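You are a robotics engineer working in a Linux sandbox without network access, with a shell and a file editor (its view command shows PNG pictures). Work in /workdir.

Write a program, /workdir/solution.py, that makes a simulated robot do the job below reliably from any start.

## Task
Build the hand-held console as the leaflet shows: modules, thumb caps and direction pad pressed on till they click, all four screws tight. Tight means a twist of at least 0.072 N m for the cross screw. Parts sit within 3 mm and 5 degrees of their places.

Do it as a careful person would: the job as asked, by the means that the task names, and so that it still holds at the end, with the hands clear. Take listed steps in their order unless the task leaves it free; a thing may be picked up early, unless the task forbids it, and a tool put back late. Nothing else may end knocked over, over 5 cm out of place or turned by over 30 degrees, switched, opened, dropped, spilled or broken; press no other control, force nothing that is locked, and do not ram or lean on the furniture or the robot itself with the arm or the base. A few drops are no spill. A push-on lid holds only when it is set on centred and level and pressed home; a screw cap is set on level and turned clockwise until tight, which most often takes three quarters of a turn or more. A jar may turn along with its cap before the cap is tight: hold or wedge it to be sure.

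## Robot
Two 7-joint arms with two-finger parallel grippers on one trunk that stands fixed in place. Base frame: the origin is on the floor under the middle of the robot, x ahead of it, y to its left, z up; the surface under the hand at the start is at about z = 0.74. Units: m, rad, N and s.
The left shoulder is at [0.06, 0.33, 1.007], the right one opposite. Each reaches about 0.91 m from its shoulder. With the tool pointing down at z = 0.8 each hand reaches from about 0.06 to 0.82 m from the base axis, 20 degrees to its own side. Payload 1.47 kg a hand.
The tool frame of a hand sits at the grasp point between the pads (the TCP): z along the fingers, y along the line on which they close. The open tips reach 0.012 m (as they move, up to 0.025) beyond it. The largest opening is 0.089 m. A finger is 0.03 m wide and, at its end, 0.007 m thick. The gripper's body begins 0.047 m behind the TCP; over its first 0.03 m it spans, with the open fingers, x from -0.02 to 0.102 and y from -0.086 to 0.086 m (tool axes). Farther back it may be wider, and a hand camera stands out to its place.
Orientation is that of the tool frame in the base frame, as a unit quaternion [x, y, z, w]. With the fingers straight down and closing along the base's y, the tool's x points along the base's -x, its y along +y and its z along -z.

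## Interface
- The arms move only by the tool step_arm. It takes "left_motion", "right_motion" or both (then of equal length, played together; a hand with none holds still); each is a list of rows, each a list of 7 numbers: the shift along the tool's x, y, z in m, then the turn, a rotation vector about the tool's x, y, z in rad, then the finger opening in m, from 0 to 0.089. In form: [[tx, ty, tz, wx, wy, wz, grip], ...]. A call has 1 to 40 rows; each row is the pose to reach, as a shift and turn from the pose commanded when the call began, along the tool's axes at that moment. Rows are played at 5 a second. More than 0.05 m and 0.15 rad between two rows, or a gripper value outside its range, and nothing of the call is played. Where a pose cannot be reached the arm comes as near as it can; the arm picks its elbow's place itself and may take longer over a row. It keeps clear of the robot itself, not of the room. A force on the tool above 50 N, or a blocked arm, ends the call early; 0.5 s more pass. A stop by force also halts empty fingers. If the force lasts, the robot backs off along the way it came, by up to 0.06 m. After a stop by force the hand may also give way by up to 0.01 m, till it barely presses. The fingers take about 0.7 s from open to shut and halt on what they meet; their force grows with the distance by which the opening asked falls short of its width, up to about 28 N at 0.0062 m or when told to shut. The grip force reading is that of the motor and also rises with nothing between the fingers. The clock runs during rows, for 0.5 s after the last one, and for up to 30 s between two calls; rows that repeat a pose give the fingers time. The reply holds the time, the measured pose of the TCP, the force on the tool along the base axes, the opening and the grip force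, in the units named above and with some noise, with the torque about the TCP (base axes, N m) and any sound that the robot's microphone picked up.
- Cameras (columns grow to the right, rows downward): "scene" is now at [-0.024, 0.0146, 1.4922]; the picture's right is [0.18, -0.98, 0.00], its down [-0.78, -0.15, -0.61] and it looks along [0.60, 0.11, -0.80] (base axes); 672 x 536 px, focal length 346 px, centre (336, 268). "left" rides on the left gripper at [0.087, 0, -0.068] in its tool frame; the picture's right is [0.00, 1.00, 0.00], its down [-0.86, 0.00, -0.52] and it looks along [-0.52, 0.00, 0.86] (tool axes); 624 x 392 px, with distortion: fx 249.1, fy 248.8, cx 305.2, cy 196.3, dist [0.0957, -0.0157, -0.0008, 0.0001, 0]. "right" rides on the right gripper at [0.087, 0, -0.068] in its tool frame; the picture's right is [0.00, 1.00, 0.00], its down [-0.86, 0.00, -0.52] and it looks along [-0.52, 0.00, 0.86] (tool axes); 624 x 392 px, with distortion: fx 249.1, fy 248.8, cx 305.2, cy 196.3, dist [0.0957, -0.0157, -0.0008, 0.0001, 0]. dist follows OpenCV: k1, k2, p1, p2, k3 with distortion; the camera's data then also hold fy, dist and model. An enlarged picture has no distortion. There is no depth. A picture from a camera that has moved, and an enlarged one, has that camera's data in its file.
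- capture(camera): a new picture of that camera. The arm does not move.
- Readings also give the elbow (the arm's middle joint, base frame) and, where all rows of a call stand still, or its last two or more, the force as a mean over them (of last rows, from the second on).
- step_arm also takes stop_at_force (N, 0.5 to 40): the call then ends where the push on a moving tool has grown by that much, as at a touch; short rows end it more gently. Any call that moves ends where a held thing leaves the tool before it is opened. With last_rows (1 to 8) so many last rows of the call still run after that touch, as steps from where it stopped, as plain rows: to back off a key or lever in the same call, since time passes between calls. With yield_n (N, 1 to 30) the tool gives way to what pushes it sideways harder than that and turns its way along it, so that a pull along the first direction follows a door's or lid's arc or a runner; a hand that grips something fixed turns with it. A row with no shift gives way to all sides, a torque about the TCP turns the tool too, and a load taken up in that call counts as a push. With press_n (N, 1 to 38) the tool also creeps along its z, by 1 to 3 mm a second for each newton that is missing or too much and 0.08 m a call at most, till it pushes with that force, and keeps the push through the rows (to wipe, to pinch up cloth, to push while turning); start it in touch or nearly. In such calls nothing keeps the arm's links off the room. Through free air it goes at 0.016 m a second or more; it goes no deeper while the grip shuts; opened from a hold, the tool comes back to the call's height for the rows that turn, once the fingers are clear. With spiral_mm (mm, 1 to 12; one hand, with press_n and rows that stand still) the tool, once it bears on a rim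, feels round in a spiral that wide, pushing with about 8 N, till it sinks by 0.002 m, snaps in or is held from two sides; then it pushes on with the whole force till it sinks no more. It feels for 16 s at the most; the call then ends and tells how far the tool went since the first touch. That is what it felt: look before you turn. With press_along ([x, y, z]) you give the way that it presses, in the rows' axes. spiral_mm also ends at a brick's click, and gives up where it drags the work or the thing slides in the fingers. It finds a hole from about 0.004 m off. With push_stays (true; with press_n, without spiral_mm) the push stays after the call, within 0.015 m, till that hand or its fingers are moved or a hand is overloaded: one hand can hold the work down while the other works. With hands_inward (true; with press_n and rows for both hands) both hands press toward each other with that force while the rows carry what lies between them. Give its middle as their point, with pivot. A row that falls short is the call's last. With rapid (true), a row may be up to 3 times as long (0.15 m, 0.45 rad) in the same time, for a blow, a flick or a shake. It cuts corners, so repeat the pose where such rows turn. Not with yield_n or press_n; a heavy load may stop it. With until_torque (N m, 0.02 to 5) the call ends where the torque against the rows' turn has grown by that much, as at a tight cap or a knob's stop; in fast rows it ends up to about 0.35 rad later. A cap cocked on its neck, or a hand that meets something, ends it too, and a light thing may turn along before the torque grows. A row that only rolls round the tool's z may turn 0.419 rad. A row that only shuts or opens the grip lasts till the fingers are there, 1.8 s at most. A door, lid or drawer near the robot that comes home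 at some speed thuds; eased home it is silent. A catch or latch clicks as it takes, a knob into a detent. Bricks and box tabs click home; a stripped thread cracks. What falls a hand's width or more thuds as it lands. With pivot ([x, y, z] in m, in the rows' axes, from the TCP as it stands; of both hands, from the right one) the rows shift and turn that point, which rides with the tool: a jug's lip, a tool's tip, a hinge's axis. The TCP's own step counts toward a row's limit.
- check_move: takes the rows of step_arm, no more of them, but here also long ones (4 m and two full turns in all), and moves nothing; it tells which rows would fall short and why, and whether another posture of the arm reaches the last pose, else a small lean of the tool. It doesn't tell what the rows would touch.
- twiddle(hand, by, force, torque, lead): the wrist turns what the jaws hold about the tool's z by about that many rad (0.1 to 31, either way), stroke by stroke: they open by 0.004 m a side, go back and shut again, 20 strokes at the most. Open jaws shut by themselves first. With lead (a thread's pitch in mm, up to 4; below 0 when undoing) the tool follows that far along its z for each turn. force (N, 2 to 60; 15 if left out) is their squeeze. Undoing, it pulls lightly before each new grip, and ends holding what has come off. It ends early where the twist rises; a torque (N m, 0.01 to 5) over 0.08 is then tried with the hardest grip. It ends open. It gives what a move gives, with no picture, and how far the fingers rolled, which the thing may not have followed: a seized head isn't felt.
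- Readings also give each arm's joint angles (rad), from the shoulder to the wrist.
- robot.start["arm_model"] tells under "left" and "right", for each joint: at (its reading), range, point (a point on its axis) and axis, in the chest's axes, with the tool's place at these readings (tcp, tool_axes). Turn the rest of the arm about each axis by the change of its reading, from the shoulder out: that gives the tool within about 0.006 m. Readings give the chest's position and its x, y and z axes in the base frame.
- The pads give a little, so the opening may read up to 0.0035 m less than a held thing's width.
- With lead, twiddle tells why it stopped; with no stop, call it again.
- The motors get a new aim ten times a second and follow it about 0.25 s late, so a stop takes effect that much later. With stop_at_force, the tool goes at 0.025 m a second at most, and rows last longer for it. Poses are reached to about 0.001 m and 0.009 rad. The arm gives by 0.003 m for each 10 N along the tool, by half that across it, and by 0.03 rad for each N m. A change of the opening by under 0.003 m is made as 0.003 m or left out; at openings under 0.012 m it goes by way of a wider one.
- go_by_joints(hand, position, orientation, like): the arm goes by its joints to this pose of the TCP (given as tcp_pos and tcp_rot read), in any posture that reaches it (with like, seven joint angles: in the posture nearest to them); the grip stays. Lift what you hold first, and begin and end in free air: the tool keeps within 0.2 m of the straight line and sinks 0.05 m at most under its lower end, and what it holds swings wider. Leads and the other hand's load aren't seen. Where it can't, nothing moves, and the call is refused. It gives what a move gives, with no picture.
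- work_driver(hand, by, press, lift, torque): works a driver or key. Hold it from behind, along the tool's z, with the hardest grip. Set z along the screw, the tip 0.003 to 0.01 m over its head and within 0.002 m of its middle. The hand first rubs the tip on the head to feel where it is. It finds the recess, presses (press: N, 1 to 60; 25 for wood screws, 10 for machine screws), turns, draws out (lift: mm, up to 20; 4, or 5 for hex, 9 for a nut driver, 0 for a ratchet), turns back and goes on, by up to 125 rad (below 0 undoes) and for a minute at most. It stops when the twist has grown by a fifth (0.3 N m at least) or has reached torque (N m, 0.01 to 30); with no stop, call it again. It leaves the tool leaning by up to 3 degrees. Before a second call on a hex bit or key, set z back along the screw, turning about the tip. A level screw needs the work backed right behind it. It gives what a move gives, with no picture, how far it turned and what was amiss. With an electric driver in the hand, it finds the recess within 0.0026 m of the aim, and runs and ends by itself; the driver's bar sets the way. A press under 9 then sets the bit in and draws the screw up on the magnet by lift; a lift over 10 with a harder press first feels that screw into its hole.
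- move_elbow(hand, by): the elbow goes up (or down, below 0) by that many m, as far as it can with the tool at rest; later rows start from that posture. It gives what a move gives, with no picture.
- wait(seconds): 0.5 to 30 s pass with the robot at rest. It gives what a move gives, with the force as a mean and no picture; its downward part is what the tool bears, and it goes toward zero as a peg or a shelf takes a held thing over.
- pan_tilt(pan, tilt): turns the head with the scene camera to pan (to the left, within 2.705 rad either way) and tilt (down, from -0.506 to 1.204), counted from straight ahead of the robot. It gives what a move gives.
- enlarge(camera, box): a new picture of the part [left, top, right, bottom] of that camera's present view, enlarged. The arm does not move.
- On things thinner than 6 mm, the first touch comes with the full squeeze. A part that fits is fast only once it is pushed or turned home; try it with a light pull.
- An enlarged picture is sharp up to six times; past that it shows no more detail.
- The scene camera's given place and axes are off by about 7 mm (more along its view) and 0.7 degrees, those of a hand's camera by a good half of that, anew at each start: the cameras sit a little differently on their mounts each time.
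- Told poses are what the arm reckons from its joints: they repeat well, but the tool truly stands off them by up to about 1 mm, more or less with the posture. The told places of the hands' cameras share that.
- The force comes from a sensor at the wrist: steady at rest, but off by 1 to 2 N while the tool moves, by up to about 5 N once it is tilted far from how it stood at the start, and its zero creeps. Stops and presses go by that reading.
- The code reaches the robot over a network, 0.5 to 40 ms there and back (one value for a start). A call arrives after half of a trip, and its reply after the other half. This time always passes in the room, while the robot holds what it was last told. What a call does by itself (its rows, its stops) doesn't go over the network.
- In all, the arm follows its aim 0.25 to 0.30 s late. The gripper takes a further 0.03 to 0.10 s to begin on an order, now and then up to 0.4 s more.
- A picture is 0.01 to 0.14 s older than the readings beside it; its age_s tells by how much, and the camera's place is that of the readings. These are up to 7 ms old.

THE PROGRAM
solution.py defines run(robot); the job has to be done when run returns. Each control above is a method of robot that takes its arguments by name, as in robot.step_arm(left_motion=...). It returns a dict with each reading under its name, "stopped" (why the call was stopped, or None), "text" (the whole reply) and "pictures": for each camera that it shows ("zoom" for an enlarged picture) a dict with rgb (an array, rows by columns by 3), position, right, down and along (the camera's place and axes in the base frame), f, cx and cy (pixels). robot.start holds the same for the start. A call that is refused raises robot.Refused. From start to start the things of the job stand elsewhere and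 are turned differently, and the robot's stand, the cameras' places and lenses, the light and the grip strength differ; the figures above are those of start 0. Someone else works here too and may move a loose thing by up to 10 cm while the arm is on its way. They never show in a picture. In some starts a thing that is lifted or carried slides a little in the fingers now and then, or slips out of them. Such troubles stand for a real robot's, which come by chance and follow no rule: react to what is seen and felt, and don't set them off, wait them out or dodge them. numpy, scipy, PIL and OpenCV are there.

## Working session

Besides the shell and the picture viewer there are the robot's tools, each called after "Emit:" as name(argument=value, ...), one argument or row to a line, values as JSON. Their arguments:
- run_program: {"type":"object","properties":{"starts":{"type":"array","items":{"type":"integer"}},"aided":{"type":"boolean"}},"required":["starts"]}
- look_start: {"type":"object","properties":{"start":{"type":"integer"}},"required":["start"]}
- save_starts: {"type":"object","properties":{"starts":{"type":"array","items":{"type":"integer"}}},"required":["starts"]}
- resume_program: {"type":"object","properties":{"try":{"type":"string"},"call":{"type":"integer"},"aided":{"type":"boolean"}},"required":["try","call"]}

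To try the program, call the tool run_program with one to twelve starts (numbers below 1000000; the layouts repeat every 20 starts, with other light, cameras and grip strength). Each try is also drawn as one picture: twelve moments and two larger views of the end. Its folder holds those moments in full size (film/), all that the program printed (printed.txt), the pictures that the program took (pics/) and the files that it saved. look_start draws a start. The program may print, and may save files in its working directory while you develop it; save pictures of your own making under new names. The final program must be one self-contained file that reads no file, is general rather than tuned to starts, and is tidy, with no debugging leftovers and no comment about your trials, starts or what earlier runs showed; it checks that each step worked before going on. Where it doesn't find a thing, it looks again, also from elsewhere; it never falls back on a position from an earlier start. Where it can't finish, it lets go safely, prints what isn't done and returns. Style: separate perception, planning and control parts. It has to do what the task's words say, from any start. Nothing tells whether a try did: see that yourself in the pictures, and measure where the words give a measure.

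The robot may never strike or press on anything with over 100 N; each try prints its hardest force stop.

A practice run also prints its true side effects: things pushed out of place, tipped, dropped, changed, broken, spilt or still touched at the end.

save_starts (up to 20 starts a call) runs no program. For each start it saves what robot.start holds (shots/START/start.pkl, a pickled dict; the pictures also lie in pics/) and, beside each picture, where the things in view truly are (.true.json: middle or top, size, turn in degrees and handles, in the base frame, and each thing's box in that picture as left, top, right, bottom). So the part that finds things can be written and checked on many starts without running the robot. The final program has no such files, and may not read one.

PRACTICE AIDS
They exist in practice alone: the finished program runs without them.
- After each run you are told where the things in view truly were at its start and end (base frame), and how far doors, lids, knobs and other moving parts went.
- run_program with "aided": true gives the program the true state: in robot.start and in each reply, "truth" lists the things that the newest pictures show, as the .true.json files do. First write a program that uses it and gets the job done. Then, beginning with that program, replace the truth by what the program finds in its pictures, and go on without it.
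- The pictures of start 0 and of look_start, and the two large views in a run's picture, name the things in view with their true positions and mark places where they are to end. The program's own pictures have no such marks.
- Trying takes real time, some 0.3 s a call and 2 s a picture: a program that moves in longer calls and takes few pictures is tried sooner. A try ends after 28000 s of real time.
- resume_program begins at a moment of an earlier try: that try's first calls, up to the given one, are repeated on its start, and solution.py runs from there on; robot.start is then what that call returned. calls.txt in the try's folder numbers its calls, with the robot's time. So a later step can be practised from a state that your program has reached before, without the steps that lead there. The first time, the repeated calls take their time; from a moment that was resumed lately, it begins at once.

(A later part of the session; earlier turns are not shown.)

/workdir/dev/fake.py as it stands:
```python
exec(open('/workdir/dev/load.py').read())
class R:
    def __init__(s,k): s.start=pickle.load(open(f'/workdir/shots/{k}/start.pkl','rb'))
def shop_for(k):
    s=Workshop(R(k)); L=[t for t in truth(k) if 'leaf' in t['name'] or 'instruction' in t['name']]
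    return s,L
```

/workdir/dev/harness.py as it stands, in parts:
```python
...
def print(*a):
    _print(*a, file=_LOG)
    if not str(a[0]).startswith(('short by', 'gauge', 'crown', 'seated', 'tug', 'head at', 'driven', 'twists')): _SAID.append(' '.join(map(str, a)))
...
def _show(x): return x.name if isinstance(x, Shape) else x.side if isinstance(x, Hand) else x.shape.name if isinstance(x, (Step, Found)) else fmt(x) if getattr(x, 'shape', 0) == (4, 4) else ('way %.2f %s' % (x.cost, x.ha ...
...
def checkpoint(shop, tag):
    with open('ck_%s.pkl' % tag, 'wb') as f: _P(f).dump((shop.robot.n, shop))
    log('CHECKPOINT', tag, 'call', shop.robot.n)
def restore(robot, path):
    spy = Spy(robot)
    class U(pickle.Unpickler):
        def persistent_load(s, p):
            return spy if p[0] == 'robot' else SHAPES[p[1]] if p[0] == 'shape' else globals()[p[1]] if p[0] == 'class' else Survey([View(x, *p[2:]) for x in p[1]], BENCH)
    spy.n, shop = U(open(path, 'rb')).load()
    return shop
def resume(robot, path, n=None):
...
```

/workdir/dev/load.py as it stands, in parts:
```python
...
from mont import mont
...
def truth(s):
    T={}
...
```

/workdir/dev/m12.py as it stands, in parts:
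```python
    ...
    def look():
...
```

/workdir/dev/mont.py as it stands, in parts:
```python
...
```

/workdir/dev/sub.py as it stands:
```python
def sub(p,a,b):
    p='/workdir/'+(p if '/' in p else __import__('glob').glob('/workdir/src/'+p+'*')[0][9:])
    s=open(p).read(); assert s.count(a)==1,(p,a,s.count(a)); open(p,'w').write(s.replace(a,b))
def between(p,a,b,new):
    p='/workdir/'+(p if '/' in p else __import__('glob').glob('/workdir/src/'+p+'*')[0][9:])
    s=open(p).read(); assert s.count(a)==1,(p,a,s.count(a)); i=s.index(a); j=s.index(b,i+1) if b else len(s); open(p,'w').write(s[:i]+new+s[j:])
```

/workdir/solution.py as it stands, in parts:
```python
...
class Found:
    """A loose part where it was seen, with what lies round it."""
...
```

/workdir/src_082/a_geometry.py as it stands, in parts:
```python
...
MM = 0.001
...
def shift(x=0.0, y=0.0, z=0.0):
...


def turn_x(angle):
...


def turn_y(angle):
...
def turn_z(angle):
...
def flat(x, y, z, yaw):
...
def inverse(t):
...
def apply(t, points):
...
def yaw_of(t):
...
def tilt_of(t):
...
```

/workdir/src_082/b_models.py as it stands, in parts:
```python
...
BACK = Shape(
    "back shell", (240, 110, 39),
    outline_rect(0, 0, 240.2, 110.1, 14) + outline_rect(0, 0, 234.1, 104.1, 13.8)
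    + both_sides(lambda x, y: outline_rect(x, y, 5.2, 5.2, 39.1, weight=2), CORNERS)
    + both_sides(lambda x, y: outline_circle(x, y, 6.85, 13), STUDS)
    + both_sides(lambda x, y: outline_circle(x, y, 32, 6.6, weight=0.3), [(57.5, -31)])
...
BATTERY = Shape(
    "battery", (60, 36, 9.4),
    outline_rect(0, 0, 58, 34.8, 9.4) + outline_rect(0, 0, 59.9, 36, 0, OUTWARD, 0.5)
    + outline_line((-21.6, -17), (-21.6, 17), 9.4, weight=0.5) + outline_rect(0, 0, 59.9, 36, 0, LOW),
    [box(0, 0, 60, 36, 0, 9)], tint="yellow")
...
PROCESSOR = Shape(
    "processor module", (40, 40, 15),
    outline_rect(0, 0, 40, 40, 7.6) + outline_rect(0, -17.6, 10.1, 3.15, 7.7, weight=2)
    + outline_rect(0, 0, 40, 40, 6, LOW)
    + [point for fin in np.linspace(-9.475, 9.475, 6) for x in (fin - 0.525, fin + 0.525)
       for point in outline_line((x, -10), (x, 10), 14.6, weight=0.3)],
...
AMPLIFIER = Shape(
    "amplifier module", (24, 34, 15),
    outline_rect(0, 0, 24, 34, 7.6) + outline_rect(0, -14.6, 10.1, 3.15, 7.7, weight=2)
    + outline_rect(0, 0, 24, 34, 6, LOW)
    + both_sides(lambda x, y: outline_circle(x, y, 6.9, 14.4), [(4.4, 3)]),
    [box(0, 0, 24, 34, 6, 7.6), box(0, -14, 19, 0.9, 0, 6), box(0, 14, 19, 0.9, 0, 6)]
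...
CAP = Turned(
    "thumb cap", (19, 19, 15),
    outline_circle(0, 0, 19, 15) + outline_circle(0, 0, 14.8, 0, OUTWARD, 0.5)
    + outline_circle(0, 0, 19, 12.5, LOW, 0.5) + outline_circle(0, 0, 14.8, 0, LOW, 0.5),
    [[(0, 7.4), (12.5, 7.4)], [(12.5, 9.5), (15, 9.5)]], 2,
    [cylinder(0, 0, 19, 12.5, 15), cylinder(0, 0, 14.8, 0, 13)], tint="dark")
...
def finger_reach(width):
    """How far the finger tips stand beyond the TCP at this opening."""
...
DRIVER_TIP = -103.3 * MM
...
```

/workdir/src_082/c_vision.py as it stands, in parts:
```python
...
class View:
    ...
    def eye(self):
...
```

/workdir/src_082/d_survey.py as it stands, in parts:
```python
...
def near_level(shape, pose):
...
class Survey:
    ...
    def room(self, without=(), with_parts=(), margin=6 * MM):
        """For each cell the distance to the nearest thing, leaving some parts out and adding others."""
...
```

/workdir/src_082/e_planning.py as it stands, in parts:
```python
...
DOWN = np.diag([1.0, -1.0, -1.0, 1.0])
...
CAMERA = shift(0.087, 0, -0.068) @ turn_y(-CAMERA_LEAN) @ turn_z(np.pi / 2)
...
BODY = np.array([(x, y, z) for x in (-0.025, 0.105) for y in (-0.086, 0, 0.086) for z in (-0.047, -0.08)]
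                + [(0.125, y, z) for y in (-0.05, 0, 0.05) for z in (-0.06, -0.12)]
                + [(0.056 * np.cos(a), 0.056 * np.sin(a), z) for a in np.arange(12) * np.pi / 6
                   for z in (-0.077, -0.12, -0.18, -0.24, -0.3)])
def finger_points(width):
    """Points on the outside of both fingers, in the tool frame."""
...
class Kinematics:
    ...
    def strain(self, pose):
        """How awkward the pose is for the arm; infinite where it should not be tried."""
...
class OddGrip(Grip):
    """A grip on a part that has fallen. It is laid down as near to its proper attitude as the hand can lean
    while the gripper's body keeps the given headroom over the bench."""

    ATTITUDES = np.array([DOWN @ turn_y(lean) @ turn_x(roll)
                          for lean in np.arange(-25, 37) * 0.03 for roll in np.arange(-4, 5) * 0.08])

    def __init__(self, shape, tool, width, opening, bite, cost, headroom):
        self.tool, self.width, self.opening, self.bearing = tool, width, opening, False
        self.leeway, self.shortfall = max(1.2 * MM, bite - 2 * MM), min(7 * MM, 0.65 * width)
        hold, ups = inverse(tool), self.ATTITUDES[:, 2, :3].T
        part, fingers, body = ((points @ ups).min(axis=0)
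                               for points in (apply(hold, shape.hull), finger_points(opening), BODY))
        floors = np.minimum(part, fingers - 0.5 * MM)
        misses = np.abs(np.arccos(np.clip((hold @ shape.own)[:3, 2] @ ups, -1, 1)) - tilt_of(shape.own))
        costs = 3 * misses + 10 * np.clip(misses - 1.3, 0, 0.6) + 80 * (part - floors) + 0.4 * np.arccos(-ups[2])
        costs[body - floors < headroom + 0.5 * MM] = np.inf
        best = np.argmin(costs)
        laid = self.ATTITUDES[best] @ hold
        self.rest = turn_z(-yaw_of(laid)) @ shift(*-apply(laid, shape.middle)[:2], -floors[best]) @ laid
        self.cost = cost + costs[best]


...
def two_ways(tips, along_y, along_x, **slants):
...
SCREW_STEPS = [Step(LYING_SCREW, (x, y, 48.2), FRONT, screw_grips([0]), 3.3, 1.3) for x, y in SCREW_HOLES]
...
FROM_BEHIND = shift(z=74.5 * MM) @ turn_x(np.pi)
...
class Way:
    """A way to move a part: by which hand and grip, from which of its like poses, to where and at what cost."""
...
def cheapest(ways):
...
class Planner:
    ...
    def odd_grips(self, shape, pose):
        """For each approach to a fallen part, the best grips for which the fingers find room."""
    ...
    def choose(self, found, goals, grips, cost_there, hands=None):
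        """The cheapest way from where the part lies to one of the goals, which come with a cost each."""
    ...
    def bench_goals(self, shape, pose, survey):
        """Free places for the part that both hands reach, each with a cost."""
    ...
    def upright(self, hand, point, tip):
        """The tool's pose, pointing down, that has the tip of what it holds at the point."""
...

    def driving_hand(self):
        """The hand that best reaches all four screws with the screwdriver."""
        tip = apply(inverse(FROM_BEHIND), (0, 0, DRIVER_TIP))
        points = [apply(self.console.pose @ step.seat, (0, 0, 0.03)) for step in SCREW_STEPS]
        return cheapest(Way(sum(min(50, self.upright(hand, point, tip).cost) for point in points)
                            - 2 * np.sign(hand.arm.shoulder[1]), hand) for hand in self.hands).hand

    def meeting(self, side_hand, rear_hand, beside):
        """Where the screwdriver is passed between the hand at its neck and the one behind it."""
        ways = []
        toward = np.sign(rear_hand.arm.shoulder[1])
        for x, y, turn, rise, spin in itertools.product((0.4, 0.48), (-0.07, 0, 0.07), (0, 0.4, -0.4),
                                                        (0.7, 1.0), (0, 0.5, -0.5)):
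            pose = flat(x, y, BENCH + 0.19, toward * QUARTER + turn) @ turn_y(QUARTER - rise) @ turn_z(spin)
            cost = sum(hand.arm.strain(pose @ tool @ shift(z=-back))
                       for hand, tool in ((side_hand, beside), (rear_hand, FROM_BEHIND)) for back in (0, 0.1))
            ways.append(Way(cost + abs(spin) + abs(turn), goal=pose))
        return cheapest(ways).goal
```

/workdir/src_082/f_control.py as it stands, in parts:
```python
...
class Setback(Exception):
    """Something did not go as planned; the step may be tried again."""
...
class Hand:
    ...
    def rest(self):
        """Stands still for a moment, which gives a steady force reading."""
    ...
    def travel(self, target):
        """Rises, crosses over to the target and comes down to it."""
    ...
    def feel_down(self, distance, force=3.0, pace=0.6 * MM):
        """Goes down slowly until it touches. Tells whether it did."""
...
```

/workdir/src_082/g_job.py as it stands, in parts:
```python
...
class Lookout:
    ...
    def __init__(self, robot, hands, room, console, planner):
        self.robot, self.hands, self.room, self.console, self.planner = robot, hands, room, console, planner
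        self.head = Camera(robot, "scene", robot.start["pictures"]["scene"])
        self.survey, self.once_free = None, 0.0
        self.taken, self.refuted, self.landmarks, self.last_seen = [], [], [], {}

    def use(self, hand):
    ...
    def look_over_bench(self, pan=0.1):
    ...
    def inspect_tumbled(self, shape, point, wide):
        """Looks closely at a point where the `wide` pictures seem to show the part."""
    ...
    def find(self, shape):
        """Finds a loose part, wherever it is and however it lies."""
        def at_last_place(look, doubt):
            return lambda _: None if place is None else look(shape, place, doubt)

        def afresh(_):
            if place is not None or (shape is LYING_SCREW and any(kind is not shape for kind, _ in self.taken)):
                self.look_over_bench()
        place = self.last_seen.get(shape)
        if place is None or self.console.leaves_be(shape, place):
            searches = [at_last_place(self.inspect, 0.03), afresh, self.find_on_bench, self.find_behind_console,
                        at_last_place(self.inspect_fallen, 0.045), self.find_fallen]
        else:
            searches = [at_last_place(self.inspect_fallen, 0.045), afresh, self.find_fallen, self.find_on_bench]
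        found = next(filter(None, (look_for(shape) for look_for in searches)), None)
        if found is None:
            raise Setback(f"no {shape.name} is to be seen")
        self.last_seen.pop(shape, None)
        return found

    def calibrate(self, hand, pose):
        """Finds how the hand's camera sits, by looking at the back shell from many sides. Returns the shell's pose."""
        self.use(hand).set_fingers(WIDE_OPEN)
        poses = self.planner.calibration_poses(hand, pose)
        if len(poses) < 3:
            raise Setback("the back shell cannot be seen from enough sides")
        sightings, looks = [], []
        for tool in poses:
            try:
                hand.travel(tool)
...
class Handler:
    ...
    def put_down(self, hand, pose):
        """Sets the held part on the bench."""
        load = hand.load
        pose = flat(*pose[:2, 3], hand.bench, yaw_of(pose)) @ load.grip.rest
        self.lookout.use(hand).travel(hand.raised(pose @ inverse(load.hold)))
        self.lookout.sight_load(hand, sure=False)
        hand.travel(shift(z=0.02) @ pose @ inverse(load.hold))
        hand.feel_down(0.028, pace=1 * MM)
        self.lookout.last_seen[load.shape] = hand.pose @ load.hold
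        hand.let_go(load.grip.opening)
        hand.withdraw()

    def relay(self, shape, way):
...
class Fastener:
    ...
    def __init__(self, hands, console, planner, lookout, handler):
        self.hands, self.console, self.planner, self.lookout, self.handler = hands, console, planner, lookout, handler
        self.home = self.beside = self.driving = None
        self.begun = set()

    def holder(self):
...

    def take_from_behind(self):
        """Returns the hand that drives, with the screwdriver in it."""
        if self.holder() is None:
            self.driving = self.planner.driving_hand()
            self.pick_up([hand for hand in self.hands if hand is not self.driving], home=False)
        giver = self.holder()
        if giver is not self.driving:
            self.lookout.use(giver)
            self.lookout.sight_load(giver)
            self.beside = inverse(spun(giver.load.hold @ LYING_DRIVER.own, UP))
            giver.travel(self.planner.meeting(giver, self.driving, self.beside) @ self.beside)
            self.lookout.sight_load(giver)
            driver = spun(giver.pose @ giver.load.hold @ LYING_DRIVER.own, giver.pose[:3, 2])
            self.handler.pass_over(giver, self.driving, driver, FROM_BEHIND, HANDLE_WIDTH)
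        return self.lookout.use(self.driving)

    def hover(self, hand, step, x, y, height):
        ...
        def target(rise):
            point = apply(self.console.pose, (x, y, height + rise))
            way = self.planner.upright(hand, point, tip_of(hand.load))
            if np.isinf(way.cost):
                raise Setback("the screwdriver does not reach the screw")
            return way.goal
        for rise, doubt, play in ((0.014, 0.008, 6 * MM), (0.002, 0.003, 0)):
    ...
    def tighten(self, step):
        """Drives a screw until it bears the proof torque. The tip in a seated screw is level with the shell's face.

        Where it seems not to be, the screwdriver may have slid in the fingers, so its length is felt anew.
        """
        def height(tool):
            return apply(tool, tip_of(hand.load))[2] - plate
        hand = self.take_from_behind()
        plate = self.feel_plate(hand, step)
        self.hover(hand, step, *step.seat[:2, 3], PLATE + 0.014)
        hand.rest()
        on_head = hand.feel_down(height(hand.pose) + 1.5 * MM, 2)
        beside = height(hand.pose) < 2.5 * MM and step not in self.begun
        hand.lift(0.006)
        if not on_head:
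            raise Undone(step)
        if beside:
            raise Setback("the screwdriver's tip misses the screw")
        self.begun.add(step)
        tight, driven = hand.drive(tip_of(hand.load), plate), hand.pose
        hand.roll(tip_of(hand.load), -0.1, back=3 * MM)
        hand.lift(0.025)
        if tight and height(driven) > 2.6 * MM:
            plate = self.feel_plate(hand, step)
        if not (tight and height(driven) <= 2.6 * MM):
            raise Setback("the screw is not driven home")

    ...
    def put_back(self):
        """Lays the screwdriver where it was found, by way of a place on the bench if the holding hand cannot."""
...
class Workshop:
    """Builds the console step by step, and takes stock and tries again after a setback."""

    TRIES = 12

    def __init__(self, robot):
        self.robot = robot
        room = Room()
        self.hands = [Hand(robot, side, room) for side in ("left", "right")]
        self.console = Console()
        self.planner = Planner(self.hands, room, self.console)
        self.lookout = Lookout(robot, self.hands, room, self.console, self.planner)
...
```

```bash
cd /workdir && cat > /tmp/e83.py <<'EOF'
exec(open('dev/sub.py').read())
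between('e_','    def driving_hand(self):','    def meeting(', '''    def driving_hand(self, step, hands):
        """The one of the hands that best reaches the step's screw with the screwdriver, and after that the others."""
        tip = apply(inverse(FROM_BEHIND), (0, 0, DRIVER_TIP))
        points = [apply(self.console.pose @ screw.seat, (0, 0, 0.03)) for screw in SCREW_STEPS + [step] * 3]
        return cheapest(Way(sum(min(50, self.upright(hand, point, tip).cost) for point in points)
                            - 3.5 * np.sign(hand.arm.shoulder[1]), hand) for hand in hands).hand

''')
sub('g_','''        self.begun = set()
''','''        self.begun, self.beyond_reach = set(), set()
''')
sub('g_','''    def take_from_behind(self):
        """Returns the hand that drives, with the screwdriver in it."""
        if self.holder() is None:
            self.driving = self.planner.driving_hand()
''','''    def take_from_behind(self, step):
        """Returns the hand that drives the step's screw, with the screwdriver in it."""
        able = [hand for hand in self.hands if (hand, step) not in self.beyond_reach] or self.hands
        if self.holder() is not None and self.driving not in able:
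            self.put_back()
        if self.holder() is None:
            self.driving = self.planner.driving_hand(step, able)
''')
sub('g_','''                raise Setback("the screwdriver does not reach the screw")
''','''                self.beyond_reach.add((hand, step))
                raise Setback("the screwdriver does not reach the screw")
''')
sub('g_','hand = self.take_from_behind()','hand = self.take_from_behind(step)')
sub('g_','TRIES = 12','TRIES = 20')
sub('g_','''        self.taken, self.refuted, self.landmarks, self.last_seen = [], [], [], {}
''','''        self.taken, self.refuted, self.landmarks, self.last_seen, self.overturned = [], [], [], {}, set()
''')
sub('g_','''            raise Setback(f"no {shape.name} is to be seen")
        self.last_seen.pop(shape, None)
        return found
''','''            raise Setback(f"no {shape.name} is to be seen")
        self.last_seen.pop(shape, None)
        return self.way_up(found)

    def way_up(self, found):
        """A flat part on its face looks much like one on its back, so one that has overturned gets a second look."""
        shape = found.shape
        if not near_level(shape, found.pose):
            self.overturned.add(shape)
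        elif shape in self.overturned and not isinstance(shape, Lying):
            return self.inspect_tumbled(shape, apply(found.pose, shape.middle), []) or found
        return found
''')
between('e_','    ATTITUDES = np.array','        best = np.argmin(costs)','''    ATTITUDES = np.array([DOWN @ turn_y(lean) @ turn_x(roll)
                          for lean in np.arange(-31, 37) * 0.03 for roll in np.arange(-4, 5) * 0.08])

    def __init__(self, shape, tool, width, opening, bite, cost, headroom):
        self.tool, self.width, self.opening, self.bearing = tool, width, opening, False
        self.leeway, self.shortfall = max(1.2 * MM, bite - 2 * MM), min(7 * MM, 0.65 * width)
        hold, ups = inverse(tool), self.ATTITUDES[:, 2, :3].T
        part, fingers, body = ((points @ ups).min(axis=0)
                               for points in (apply(hold, shape.hull), finger_points(opening), BODY))
        poise, hover = (1.15, 0.018) if shape is PROCESSOR else (1.3, 0.0)
        lowest = np.minimum(part, fingers - 0.5 * MM)
        floors = np.minimum(lowest, body - headroom - 0.5 * MM)
        misses = np.abs(np.arccos(np.clip((hold @ shape.own)[:3, 2] @ ups, -1, 1)) - tilt_of(shape.own))
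        costs = 3 * misses + 12 * np.clip(misses - poise, 0, 0.6) + 80 * (part - floors) + 0.4 * np.arccos(-ups[2])
        costs[lowest - floors > hover] = np.inf
''')
sub('e_','''    while the gripper's body keeps the given headroom over the bench."""''','''    while the gripper's body keeps the given headroom over the bench. The processor's heat sink would topple it
    back from its edge, so it is turned well past that, even if it then has to be let go a little over the bench."""''')
sub('g_','''        hand.travel(shift(z=0.02) @ pose @ inverse(load.hold))
        hand.feel_down(0.028, pace=1 * MM)
''','''        tool = pose @ inverse(load.hold)
        hand.travel(shift(z=0.02) @ tool)
        hand.feel_down(0.02 + min(8 * MM, apply(tool, BODY)[:, 2].min() - hand.bench - 8 * MM), pace=1 * MM)
''')
EOF
python3 /tmp/e83.py && ./mk && cat > /tmp/r2.py <<'EOF'
exec(open('/workdir/dev/fake.py').read())
s,_=shop_for(7); P=s.planner
class PL:
    def cells(s,p): return np.zeros(len(p),int)
class SV: spare=np.array([1.0]); plan=PL()
P.room.survey=SV()
s.console.pose=flat(.607,.172,.74,-1.47); s.console.fitted=[(BACK,np.eye(4))]
for shape,t in ((PROCESSOR,np.pi),(PROCESSOR,1.17),(AMPLIFIER,np.pi-.42),(BATTERY,np.pi),(CAP,np.pi)):
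    pose=turn_z(.5)@turn_x(t); pose=shift(.45,-.1,.74-apply(pose,shape.hull)[:,2].min())@pose
    t0=time.time(); G=P.odd_grips(shape,pose); print(shape.name,len(G),time.time()-t0)
    for g in G[:8]:
        tool=pose@g.tool; laid=g.rest@g.tool
        lean=lambda T: np.arctan2(T[2,0],-T[2,2])
        print('  cost %.2f w%.0f lean %.2f -> %.2f tilt %.0f  part over floor %.1f body %.1f'%(g.cost,g.width*1e3,lean(tool),lean(laid),np.degrees(tilt_of(g.rest)),apply(g.rest,shape.hull)[:,2].min()*1e3,apply(laid,BODY)[:,2].min()*1e3),'tips in part',np.round(apply(g.tool,(0,0,finger_reach(g.width)))*1e3), 'up',np.round(g.rest[2,:3],2),'pick body %.0f'%((apply(tool,BODY)[:,2].min()-.74)*1e3), 'strain',[round(h.arm.strain(tool),1) for h in s.hands])
EOF
python3 /tmp/r2.py
```

```text
processor module 72 2.9373672008514404
  cost 8.70 w40 lean 1.07 -> -0.81 tilt 72  part over floor 17.4 body 12.5 tips in part [-11.   0.   1.] up [-0.95  0.    0.3 ] pick body 12 strain [1.4, inf]
  cost 8.70 w40 lean 1.07 -> -0.81 tilt 72  part over floor 17.4 body 12.5 tips in part [11. -0.  1.] up [ 0.95 -0.    0.3 ] pick body 12 strain [0.6, inf]
  cost 8.71 w40 lean 1.07 -> -0.81 tilt 72  part over floor 17.4 body 12.5 tips in part [-0. 11.  2.] up [0.   0.95 0.3 ] pick body 12 strain [inf, 0.7]
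  cost 8.71 w40 lean 1.07 -> -0.81 tilt 72  part over floor 17.4 body 12.5 tips in part [  0. -11.   2.] up [-0.   -0.95  0.3 ] pick body 12 strain [inf, 0.7]
  cost 9.75 w40 lean -0.52 -> 1.10 tilt 87  part over floor -0.0 body 13.1 tips in part [-6.  0.  9.] up [0.99 0.15 0.05] pick body 15 strain [0.1, 0.0]
  cost 9.75 w40 lean -0.52 -> 1.10 tilt 87  part over floor -0.0 body 13.1 tips in part [6. 0. 9.] up [-0.99 -0.15  0.05] pick body 15 strain [0.2, inf]
  cost 9.75 w40 lean -0.52 -> 1.10 tilt 87  part over floor 0.0 body 13.1 tips in part [-0. -6.  9.] up [-0.15  0.99  0.05] pick body 15 strain [0.8, 0.2]
  cost 9.75 w40 lean -0.52 -> 1.10 tilt 87  part over floor -0.0 body 13.1 tips in part [0. 6. 9.] up [ 0.15 -0.99  0.05] pick body 15 strain [0.9, 0.1]
processor module 64 4.607307434082031
  cost 0.12 w40 lean 1.07 -> -0.09 tilt 1  part over floor -0.0 body 63.9 tips in part [ 0. -0.  3.] up [-0.    0.01  1.  ] pick body 16 strain [inf, 0.7]
  cost 0.16 w40 lean 1.00 -> -0.18 tilt 1  part over floor 0.1 body 52.0 tips in part [-0. -1.  1.] up [-0.   -0.01  1.  ] pick body 23 strain [inf, 0.6]
  cost 0.25 w40 lean 0.88 -> -0.30 tilt 1  part over floor -0.0 body 41.2 tips in part [-0. -5.  4.] up [-0.   -0.01  1.  ] pick body 34 strain [inf, 0.4]
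  cost 0.37 w40 lean -0.52 -> 0.66 tilt 1  part over floor 0.0 body 48.6 tips in part [ -0. -10.   8.] up [-0.   -0.01  1.  ] pick body 19 strain [inf, 0.2]
  cost 0.38 w40 lean 0.60 -> -0.54 tilt 2  part over floor -0.0 body 14.3 tips in part [ -0. -10.   7.] up [0.   0.03 1.  ] pick body 54 strain [inf, 0.3]
  cost 0.42 w40 lean -0.42 -> 0.75 tilt 0  part over floor 0.2 body 42.9 tips in part [ -0. -10.   8.] up [0. 0. 1.] pick body 32 strain [0.4, 0.2]
  cost 0.75 w40 lean -0.20 -> 0.90 tilt 4  part over floor 0.0 body 32.0 tips in part [ -0. -11.  13.] up [-0.    0.07  1.  ] pick body 59 strain [0.0, 0.2]
  cost 0.77 w40 lean 0.60 -> -0.39 tilt 10  part over floor -0.0 body 34.2 tips in part [ -0. -10.   7.] up [0.   0.18 0.98] pick body 54 strain [inf, 0.3]
amplifier module 87 4.180930137634277
  cost 4.50 w24 lean 1.00 -> -0.54 tilt 68  part over floor 1.8 body 13.8 tips in part [ 0. -8. -5.] up [0.   0.93 0.38] pick body 23 strain [inf, 0.6]
  cost 4.64 w24 lean -0.52 -> 1.05 tilt 66  part over floor 4.4 body 14.3 tips in part [-0. -8.  4.] up [0.   0.91 0.41] pick body 17 strain [0.9, 0.2]
  cost 4.65 w24 lean 1.07 -> -0.39 tilt 72  part over floor 0.0 body 32.7 tips in part [-0. -8. -2.] up [0.   0.95 0.3 ] pick body 12 strain [inf, 0.7]
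  cost 4.65 w24 lean 0.88 -> -0.54 tilt 75  part over floor 0.0 body 13.9 tips in part [-0. -9. -1.] up [0.   0.96 0.27] pick body 33 strain [inf, 0.4]
  cost 4.76 w24 lean -0.42 -> 1.05 tilt 72  part over floor 5.7 body 14.3 tips in part [ -0. -10.   5.] up [0.   0.95 0.31] pick body 28 strain [0.0, 0.2]
  cost 5.02 w24 lean 1.00 -> -0.42 tilt 75  part over floor 0.0 body 32.3 tips in part [-0. -5. -2.] up [0.   0.96 0.27] pick body 22 strain [inf, 0.6]
  cost 5.05 w24 lean -0.52 -> 0.90 tilt 75  part over floor -0.0 body 32.1 tips in part [-0. -4.  5.] up [-0.05  0.96  0.27] pick body 18 strain [1.2, 0.2]
  cost 5.50 w24 lean -0.42 -> 1.00 tilt 75  part over floor -0.0 body 31.7 tips in part [-0.  6. 12.] up [-0.13  0.95  0.27] pick body 28 strain [0.4, 0.2]
battery 70 3.1930088996887207
  cost 6.51 w36 lean 1.07 -> -0.69 tilt 79  part over floor 0.0 body 12.9 tips in part [-1.  0. -4.] up [ 0.98 -0.    0.19] pick body 12 strain [0.4, inf]
  cost 6.51 w36 lean 1.07 -> -0.69 tilt 79  part over floor 0.0 body 12.9 tips in part [ 1.  0. -4.] up [-0.98  0.    0.19] pick body 12 strain [1.0, inf]
  cost 7.50 w36 lean 1.00 -> -0.69 tilt 83  part over floor 0.0 body 13.3 tips in part [ 1. -0. -4.] up [-0.99  0.    0.12] pick body 21 strain [0.7, inf]
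  cost 7.50 w36 lean 1.00 -> -0.69 tilt 83  part over floor 0.0 body 13.3 tips in part [-1. -0. -4.] up [0.99 0.   0.12] pick body 21 strain [0.3, inf]
  cost 7.82 w60 lean 1.07 -> -0.63 tilt 83  part over floor -0.0 body 13.0 tips in part [-0.  4. -6.] up [0.   0.99 0.13] pick body 13 strain [inf, 0.7]
  cost 7.82 w60 lean 1.07 -> -0.63 tilt 83  part over floor -0.0 body 13.0 tips in part [ 0. -4. -6.] up [-0.   -0.99  0.13] pick body 13 strain [inf, 0.7]
  cost 7.98 w36 lean -0.52 -> 1.10 tilt 87  part over floor 0.0 body 18.6 tips in part [10.  0.  4.] up [-0.99 -0.15  0.05] pick body 15 strain [0.2, inf]
  cost 7.98 w36 lean -0.52 -> 1.10 tilt 87  part over floor 0.0 body 18.6 tips in part [-10.   0.   4.] up [0.99 0.15 0.05] pick body 15 strain [0.1, 0.0]
thumb cap 216 5.617227554321289
  cost 8.60 w15 lean 1.07 -> -0.54 tilt 88  part over floor 4.8 body 14.3 tips in part [-6. -4. -5.] up [0.87 0.5  0.04] pick body 19 strain [inf, 1.2]
  cost 8.60 w15 lean 1.07 -> -0.54 tilt 88  part over floor 4.8 body 14.3 tips in part [-0. -7. -5.] up [0.   1.   0.04] pick body 19 strain [inf, 0.7]
  cost 8.60 w15 lean 1.07 -> -0.54 tilt 88  part over floor 4.8 body 14.3 tips in part [ 6. -4. -5.] up [-0.87  0.5   0.04] pick body 19 strain [1.3, 1.7]
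  cost 8.60 w15 lean 1.07 -> -0.54 tilt 88  part over floor 4.8 body 14.3 tips in part [-4. -6. -5.] up [0.5  0.87 0.04] pick body 19 strain [inf, 0.7]
  cost 8.60 w15 lean 1.07 -> -0.54 tilt 88  part over floor 4.8 body 14.3 tips in part [ 4. -6. -5.] up [-0.5   0.87  0.04] pick body 19 strain [inf, 1.0]
  cost 8.60 w15 lean 1.07 -> -0.54 tilt 88  part over floor 4.8 body 14.3 tips in part [ 0.  7. -5.] up [-0.   -1.    0.04] pick body 19 strain [2.2, 0.6]
  cost 8.60 w15 lean 1.07 -> -0.54 tilt 88  part over floor 4.8 body 14.3 tips in part [-4.  6. -5.] up [ 0.5  -0.87  0.04] pick body 19 strain [0.7, 0.7]
  cost 8.60 w15 lean 1.07 -> -0.54 tilt 88  part over floor 4.8 body 14.3 tips in part [-6.  4. -5.] up [ 0.87 -0.5   0.04] pick body 19 strain [0.4, 1.4]
```

```bash
cd /workdir && python3 - <<'EOF'
exec(open('dev/sub.py').read())
sub('e_','12 * np.clip(misses - poise','20 * np.clip(misses - poise')
EOF
grep CHECKPOINT runs/059_start53/log.txt | head -8
cat > dev/m32.py <<'EOF'
def main(robot):
    shop = resume(robot, '059_start53/ck_4.pkl')
    for h in shop.hands: h.camera_place = CAMERA
    shop.lookout.overturned = set(); shop.fastener.beyond_reach = set()
    go(shop, 5, 5)
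    L, P = shop.lookout, shop.planner
    found = L.find(PROCESSOR); L.look_over_bench()
    grips = [g for g in P.odd_grips(PROCESSOR, found.pose) if np.arctan2(g.tool[2, 0], -g.tool[2, 2]) < -0.5 and g.width > .03]
    for g in grips:
        laid = DOWN @ turn_y(1.1) @ inverse(g.tool)
        floor = min(apply(laid, PROCESSOR.hull)[:, 2].min(), apply(DOWN @ turn_y(1.1), BODY)[:, 2].min() - .014)
        g.rest = turn_z(-yaw_of(laid)) @ shift(*-apply(laid, PROCESSOR.middle)[:2], -floor) @ laid
    way = P.choose(found, P.bench_goals(PROCESSOR, found.pose, L.survey), grips, P.bench_cost)
    log('OVERTURN', len(grips), _show(way))
    shop.handler.relay(PROCESSOR, way)
    checkpoint(shop, 'over')
    go(shop, 6, 6)
EOF
./mk m32
```

```text
CHECKPOINT 0 call 120
CHECKPOINT 1 call 157
CHECKPOINT 2 call 194
CHECKPOINT 3 call 236
CHECKPOINT 4 call 322
CHECKPOINT 5 call 488
CHECKPOINT 6 call 550
CHECKPOINT 7 call 596
```

Emit:
resume_program(
  try="059_start53",
  call=322,
)

```text
start 53: the program ran to its end; ended at 483 s after 73 calls; force stops 0; side effects: none; picture: runs/083_start53/film.png
truly, at the start (base frame, m): beige back shell middle [0.614, 0.165, 0.76], turned -90.0 degrees; silver flat battery middle [0.536, -0.179, 0.745], turned -34.0 degrees; green main board middle [0.75, 0.169, 0.77], turned 79.0 degrees; black screen middle [0.707, 0.435, 0.757], turned -91.0 degrees; teal front shell middle [0.5, 0.457, 0.754], turned -108.0 degrees; round speaker middle [0.484, 0.128, 0.744], turned -74.0 degrees; round speaker middle [0.48, 0.075, 0.744], turned -75.0 degrees; blue processor module middle [0.535, -0.038, 0.747], turned 59.0 degrees; red amplifier module middle [0.449, -0.102, 0.747], turned 110.0 degrees; black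 thumb cap middle [0.644, -0.022, 0.748], turned 33.0 degrees; black thumb cap middle [0.601, -0.117, 0.748], turned 19.0 degrees; orange direction pad middle [0.441, -0.218, 0.747], turned -169.0 degrees; cross screw middle [0.424, 0.106, 0.744], turned 108.0 degrees; cross screw middle [0.71, -0.194, 0.744], turned -3.0 degrees; cross screw middle [0.594, -0.242, 0.744], turned 24.0 degrees; cross screw middle [0.554, -0.104, 0.744], turned -143.0 degrees
truly, at the end (base frame, m): beige back shell middle [0.338, -0.076, 0.76], turned -90.0 degrees; silver flat battery middle [0.346, -0.076, 0.748], turned -90.0 degrees; green main board middle [0.342, -0.076, 0.769], turned -90.0 degrees; black screen middle [0.707, 0.435, 0.757], turned -91.0 degrees; teal front shell middle [0.5, 0.457, 0.754], turned -108.0 degrees; round speaker middle [0.307, -0.133, 0.747], turned -44.0 degrees; round speaker middle [0.307, -0.018, 0.747], turned -45.0 degrees; blue processor module middle [0.535, -0.038, 0.747], turned 59.0 degrees; red amplifier module middle [0.342, -0.109, 0.763], turned -90.0 degrees; black thumb cap middle [0.644, -0.022, 0.748], turned 33.0 degrees; black thumb cap middle [0.601, -0.117, 0.748], turned 19.0 degrees; orange direction pad middle [0.441, -0.218, 0.747], turned -169.0 degrees; cross screw middle [0.423, 0.106, 0.744], turned 143.0 degrees; cross screw middle [0.71, -0.194, 0.744], turned -3.0 degrees; cross screw middle [0.594, -0.242, 0.744], turned 24.0 degrees; cross screw middle [0.554, -0.104, 0.744], turned -143.0 degrees
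DONE
pick < relay < main < run AttributeError("'NoneType' object has no attribute 'rise'")
```

```bash
cd /workdir && grep -n "OVERTURN\|CHECKPOINT" runs/083_start53/log.txt
```

```text
66:CHECKPOINT 5 call 375
86:OVERTURN 0 way inf 
```

```bash
cd /workdir && grep -n "^LEANS\|^def two_ways" -A3 src/e_planning.py | head; python3 - <<'EOF'
s=open('/workdir/dev/m32.py').read()
a=s.index("    grips = [g for g"); b=s.index("    for g in grips:")
s=s[:a]+"    grips = two_ways(3.5, 40, 40, leans=(-0.45,))\n"+s[b:]
s=s.replace("turn_y(1.1)","turn_y(1.13)")
open('/workdir/dev/m32.py','w').write(s)
EOF
./mk m32
```

```text
319:LEANS = (0, 0.3, -0.3, 0.6, -0.6)
320-
321-
322-class Step:
--
341:def two_ways(tips, along_y, along_x, **slants):
342-    return either_way(0, 0, tips, 0, along_y, **slants) + either_way(0, 0, tips, QUARTER, along_x, **slants)
343-
344-
```

Emit:
resume_program(
  try="059_start53",
  call=322,
)

```text
start 53: the program ran to its end; ended at 484 s after 73 calls; force stops 0; side effects: none; picture: runs/084_start53/film.png
truly, at the start (base frame, m): beige back shell middle [0.614, 0.165, 0.76], turned -90.0 degrees; silver flat battery middle [0.536, -0.179, 0.745], turned -34.0 degrees; green main board middle [0.75, 0.169, 0.77], turned 79.0 degrees; black screen middle [0.707, 0.435, 0.757], turned -91.0 degrees; teal front shell middle [0.5, 0.457, 0.754], turned -108.0 degrees; round speaker middle [0.484, 0.128, 0.744], turned -74.0 degrees; round speaker middle [0.48, 0.075, 0.744], turned -75.0 degrees; blue processor module middle [0.535, -0.038, 0.747], turned 59.0 degrees; red amplifier module middle [0.449, -0.102, 0.747], turned 110.0 degrees; black thumb cap middle [0.644, -0.022, 0.748], turned 33.0 degrees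; black thumb cap middle [0.601, -0.117, 0.748], turned 19.0 degrees; orange direction pad middle [0.441, -0.218, 0.747], turned -169.0 degrees; cross screw middle [0.424, 0.106, 0.744], turned 108.0 degrees; cross screw middle [0.71, -0.194, 0.744], turned -3.0 degrees; cross screw middle [0.594, -0.242, 0.744], turned 24.0 degrees; cross screw middle [0.554, -0.104, 0.744], turned -143.0 degrees
truly, at the end (base frame, m): beige back shell middle [0.338, -0.076, 0.76], turned -90.0 degrees; green main board middle [0.342, -0.075, 0.769], turned -90.0 degrees; black screen middle [0.707, 0.435, 0.757], turned -91.0 degrees; teal front shell middle [0.5, 0.457, 0.754], turned -108.0 degrees; round speaker middle [0.307, -0.133, 0.747], turned -44.0 degrees; round speaker middle [0.307, -0.017, 0.747], turned -45.0 degrees; blue processor module middle [0.535, -0.038, 0.747], turned 59.0 degrees; red amplifier module middle [0.342, -0.108, 0.763], turned -90.0 degrees; black thumb cap middle [0.644, -0.022, 0.748], turned 33.0 degrees; black thumb cap middle [0.601, -0.117, 0.748], turned 19.0 degrees; orange direction pad middle [0.441, -0.218, 0.747], turned -169.0 degrees; cross screw middle [0.71, -0.194, 0.744], turned -3.0 degrees; cross screw middle [0.594, -0.242, 0.744], turned 24.0 degrees; cross screw middle [0.554, -0.104, 0.744], turned -143.0 degrees; panel trestle middle [0.564, -0.737, 0.755], turned -90.0 degrees
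DONE
pick < relay < main < run AttributeError("'NoneType' object has no attribute 'rise'")
```

```bash
cd /workdir && cat dev/load.py | head -20; cat > /tmp/r3.py <<'EOF'
import os; os.chdir('/tmp')
import sys,types,pickle
M=types.ModuleType('solution'); sys.modules['solution']=M
exec(open('/workdir/solution.py').read(), M.__dict__)
globals().update({k:v for k,v in M.__dict__.items() if not k.startswith('__') and k!='print'})
class R:
    Refused=Exception
    def __init__(s,k): s.start=pickle.load(open(f'/workdir/shots/{k}/start.pkl','rb'))
shop=restore(R(13),'/workdir/runs/084_start53/ck_5.pkl')
L,P=shop.lookout,shop.planner
found=Found(PROCESSOR,flat(.535,-.038,.74,np.radians(59)))
goals=P.bench_goals(PROCESSOR,found.pose,L.survey)
for lean in (-.3,-.4,-.5):
  for lay in (1.0,1.1,1.2,1.3):
    for head in (.014,.033,.05):
        grips=two_ways(3.5,40,40,leans=(lean,))
        for g in grips:
            laid = DOWN @ turn_y(lay) @ inverse(g.tool)
            floor = min(apply(laid, PROCESSOR.hull)[:, 2].min(), apply(DOWN @ turn_y(lay), BODY)[:, 2].min() - head)
            g.rest = turn_z(-yaw_of(laid)) @ shift(*-apply(laid, PROCESSOR.middle)[:2], -floor) @ laid
        w=P.choose(found,goals,grips,P.bench_cost)
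        print(lean,lay,head,round(w.cost,1),round(apply(g.rest,PROCESSOR.hull)[:,2].min()*1e3),round(np.degrees(tilt_of(g.rest))))
EOF
timeout 200 python3 /tmp/r3.py
```

```text
import sys,pickle,glob,time,json;sys.path.insert(0,'/workdir/dev')
for _f in sorted(glob.glob('/workdir/src/*.py')): exec(compile(open(_f).read(),_f,'exec'))
from mont import mont
np.set_printoptions(precision=2,suppress=True,linewidth=200)
def truth(s):
    T={}
    for c in ['scene','left','right']:
        for t in json.load(open(f'/workdir/shots/{s%20}/pics/000_{c}.true.json'))['things']: T[(t['name'],tuple(t['centre']))]=t
    return list(T.values())
def bright(rgb): return (255*(rgb/255)**.7).astype(np.uint8)
def overlay(shape,pose,v,im=None,col=(255,0,255)):
    im=bright(v.rgb) if im is None else im
    P=edge_matches(shape,pose,v,.0005); P=(*P[:3],P[3]*P[4])
    for u,w in zip(v.project(P[0])[0],P[3]): cv2.circle(im,(int(u[0]*8),int(u[1]*8)),8,col if w>0 else (255,255,0),-1,cv2.LINE_AA,3)
    return im
def fmt(X): return '(%.1f %.1f %.1f yaw %.1f tilt %.1f)'%(*(X[:3,3]*1e3),np.degrees(yaw_of(X)),np.degrees(tilt_of(X)))
def planpic(p): return np.clip(p.image.transpose(1,0,2)[::-1,::-1],0,255).astype(np.uint8)
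-0.3 1.0 0.014 1.1 0 74
-0.3 1.0 0.033 1.0 14 74
-0.3 1.0 0.05 1.0 31 74
-0.3 1.1 0.014 1.1 7 80
-0.3 1.1 0.033 1.0 26 80
-0.3 1.1 0.05 1.0 43 80
-0.3 1.2 0.014 1.2 18 86
-0.3 1.2 0.033 1.1 37 86
-0.3 1.2 0.05 1.0 54 86
-0.3 1.3 0.014 1.3 30 92
-0.3 1.3 0.033 1.1 49 92
-0.3 1.3 0.05 1.1 66 92
-0.4 1.0 0.014 1.5 0 80
-0.4 1.0 0.033 1.2 14 80
-0.4 1.0 0.05 1.2 31 80
-0.4 1.1 0.014 1.4 6 86
-0.4 1.1 0.033 1.2 25 86
-0.4 1.1 0.05 1.2 42 86
-0.4 1.2 0.014 1.5 18 92
-0.4 1.2 0.033 1.3 37 92
-0.4 1.2 0.05 1.2 54 92
-0.4 1.3 0.014 1.6 29 97
-0.4 1.3 0.033 1.3 48 97
-0.4 1.3 0.05 1.3 65 97
-0.5 1.0 0.014 inf 0 86
-0.5 1.0 0.033 inf 13 86
-0.5 1.0 0.05 inf 30 86
-0.5 1.1 0.014 inf 6 92
-0.5 1.1 0.033 inf 25 92
-0.5 1.1 0.05 inf 42 92
-0.5 1.2 0.014 inf 18 97
-0.5 1.2 0.033 inf 37 97
-0.5 1.2 0.05 inf 54 97
-0.5 1.3 0.014 inf 30 103
-0.5 1.3 0.033 inf 49 103
-0.5 1.3 0.05 inf 66 103
```

```bash
cd /workdir && sed -i 's/-0.45,/-0.4,/; s/turn_y(1.13)/turn_y(1.2)/g' dev/m32.py && ./mk m32
```

```text
(no output)
```

Emit:
resume_program(
  try="059_start53",
  call=322,
)

```text
start 53: the program ran to its end; ended at 1052 s after 467 calls; force stops 0; side effects: none; picture: runs/085_start53/film.png
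truly, at the start (base frame, m): beige back shell middle [0.614, 0.165, 0.76], turned -90.0 degrees; silver flat battery middle [0.536, -0.179, 0.745], turned -34.0 degrees; green main board middle [0.75, 0.169, 0.77], turned 79.0 degrees; black screen middle [0.707, 0.435, 0.757], turned -91.0 degrees; teal front shell middle [0.5, 0.457, 0.754], turned -108.0 degrees; round speaker middle [0.484, 0.128, 0.744], turned -74.0 degrees; round speaker middle [0.48, 0.075, 0.744], turned -75.0 degrees; blue processor module middle [0.535, -0.038, 0.747], turned 59.0 degrees; red amplifier module middle [0.449, -0.102, 0.747], turned 110.0 degrees; black thumb cap middle [0.644, -0.022, 0.748], turned 33.0 degrees; black thumb cap middle [0.601, -0.117, 0.748], turned 19.0 degrees; orange direction pad middle [0.441, -0.218, 0.747], turned -169.0 degrees; cross screw middle [0.424, 0.106, 0.744], turned 108.0 degrees; cross screw middle [0.71, -0.194, 0.744], turned -3.0 degrees; cross screw middle [0.594, -0.242, 0.744], turned 24.0 degrees; cross screw middle [0.554, -0.104, 0.744], turned -143.0 degrees
truly, at the end (base frame, m): beige back shell middle [0.338, -0.077, 0.76], turned -91.0 degrees; green main board middle [0.342, -0.077, 0.769], turned -91.0 degrees; teal front shell middle [0.5, 0.457, 0.754], turned -108.0 degrees; round speaker middle [0.306, -0.134, 0.747], turned -44.0 degrees; round speaker middle [0.308, -0.018, 0.747], turned -46.0 degrees; blue processor module middle [0.342, -0.053, 0.763], turned -91.0 degrees; red amplifier module middle [0.342, -0.11, 0.763], turned -91.0 degrees; black thumb cap middle [0.644, -0.022, 0.748], turned 33.0 degrees; black thumb cap middle [0.601, -0.117, 0.748], turned 19.0 degrees; orange direction pad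 middle [0.441, -0.218, 0.747], turned -169.0 degrees; cross screw middle [0.71, -0.194, 0.744], turned -3.0 degrees; cross screw middle [0.594, -0.242, 0.744], turned 24.0 degrees; cross screw middle [0.554, -0.104, 0.744], turned -143.0 degrees; screw block middle [0.704, -0.035, 0.747], turned -90.0 degrees; panel trestle middle [0.564, -0.737, 0.755], turned -90.0 degrees; board trestle middle [0.739, 0.204, 0.747], turned -82.0 degrees
DONE
setback: the fingers did not close on the processor module
setback: the fingers did not close on the processor module
setback: the arm finds no way there
setback: the processor module is no longer where it was
DONE
```

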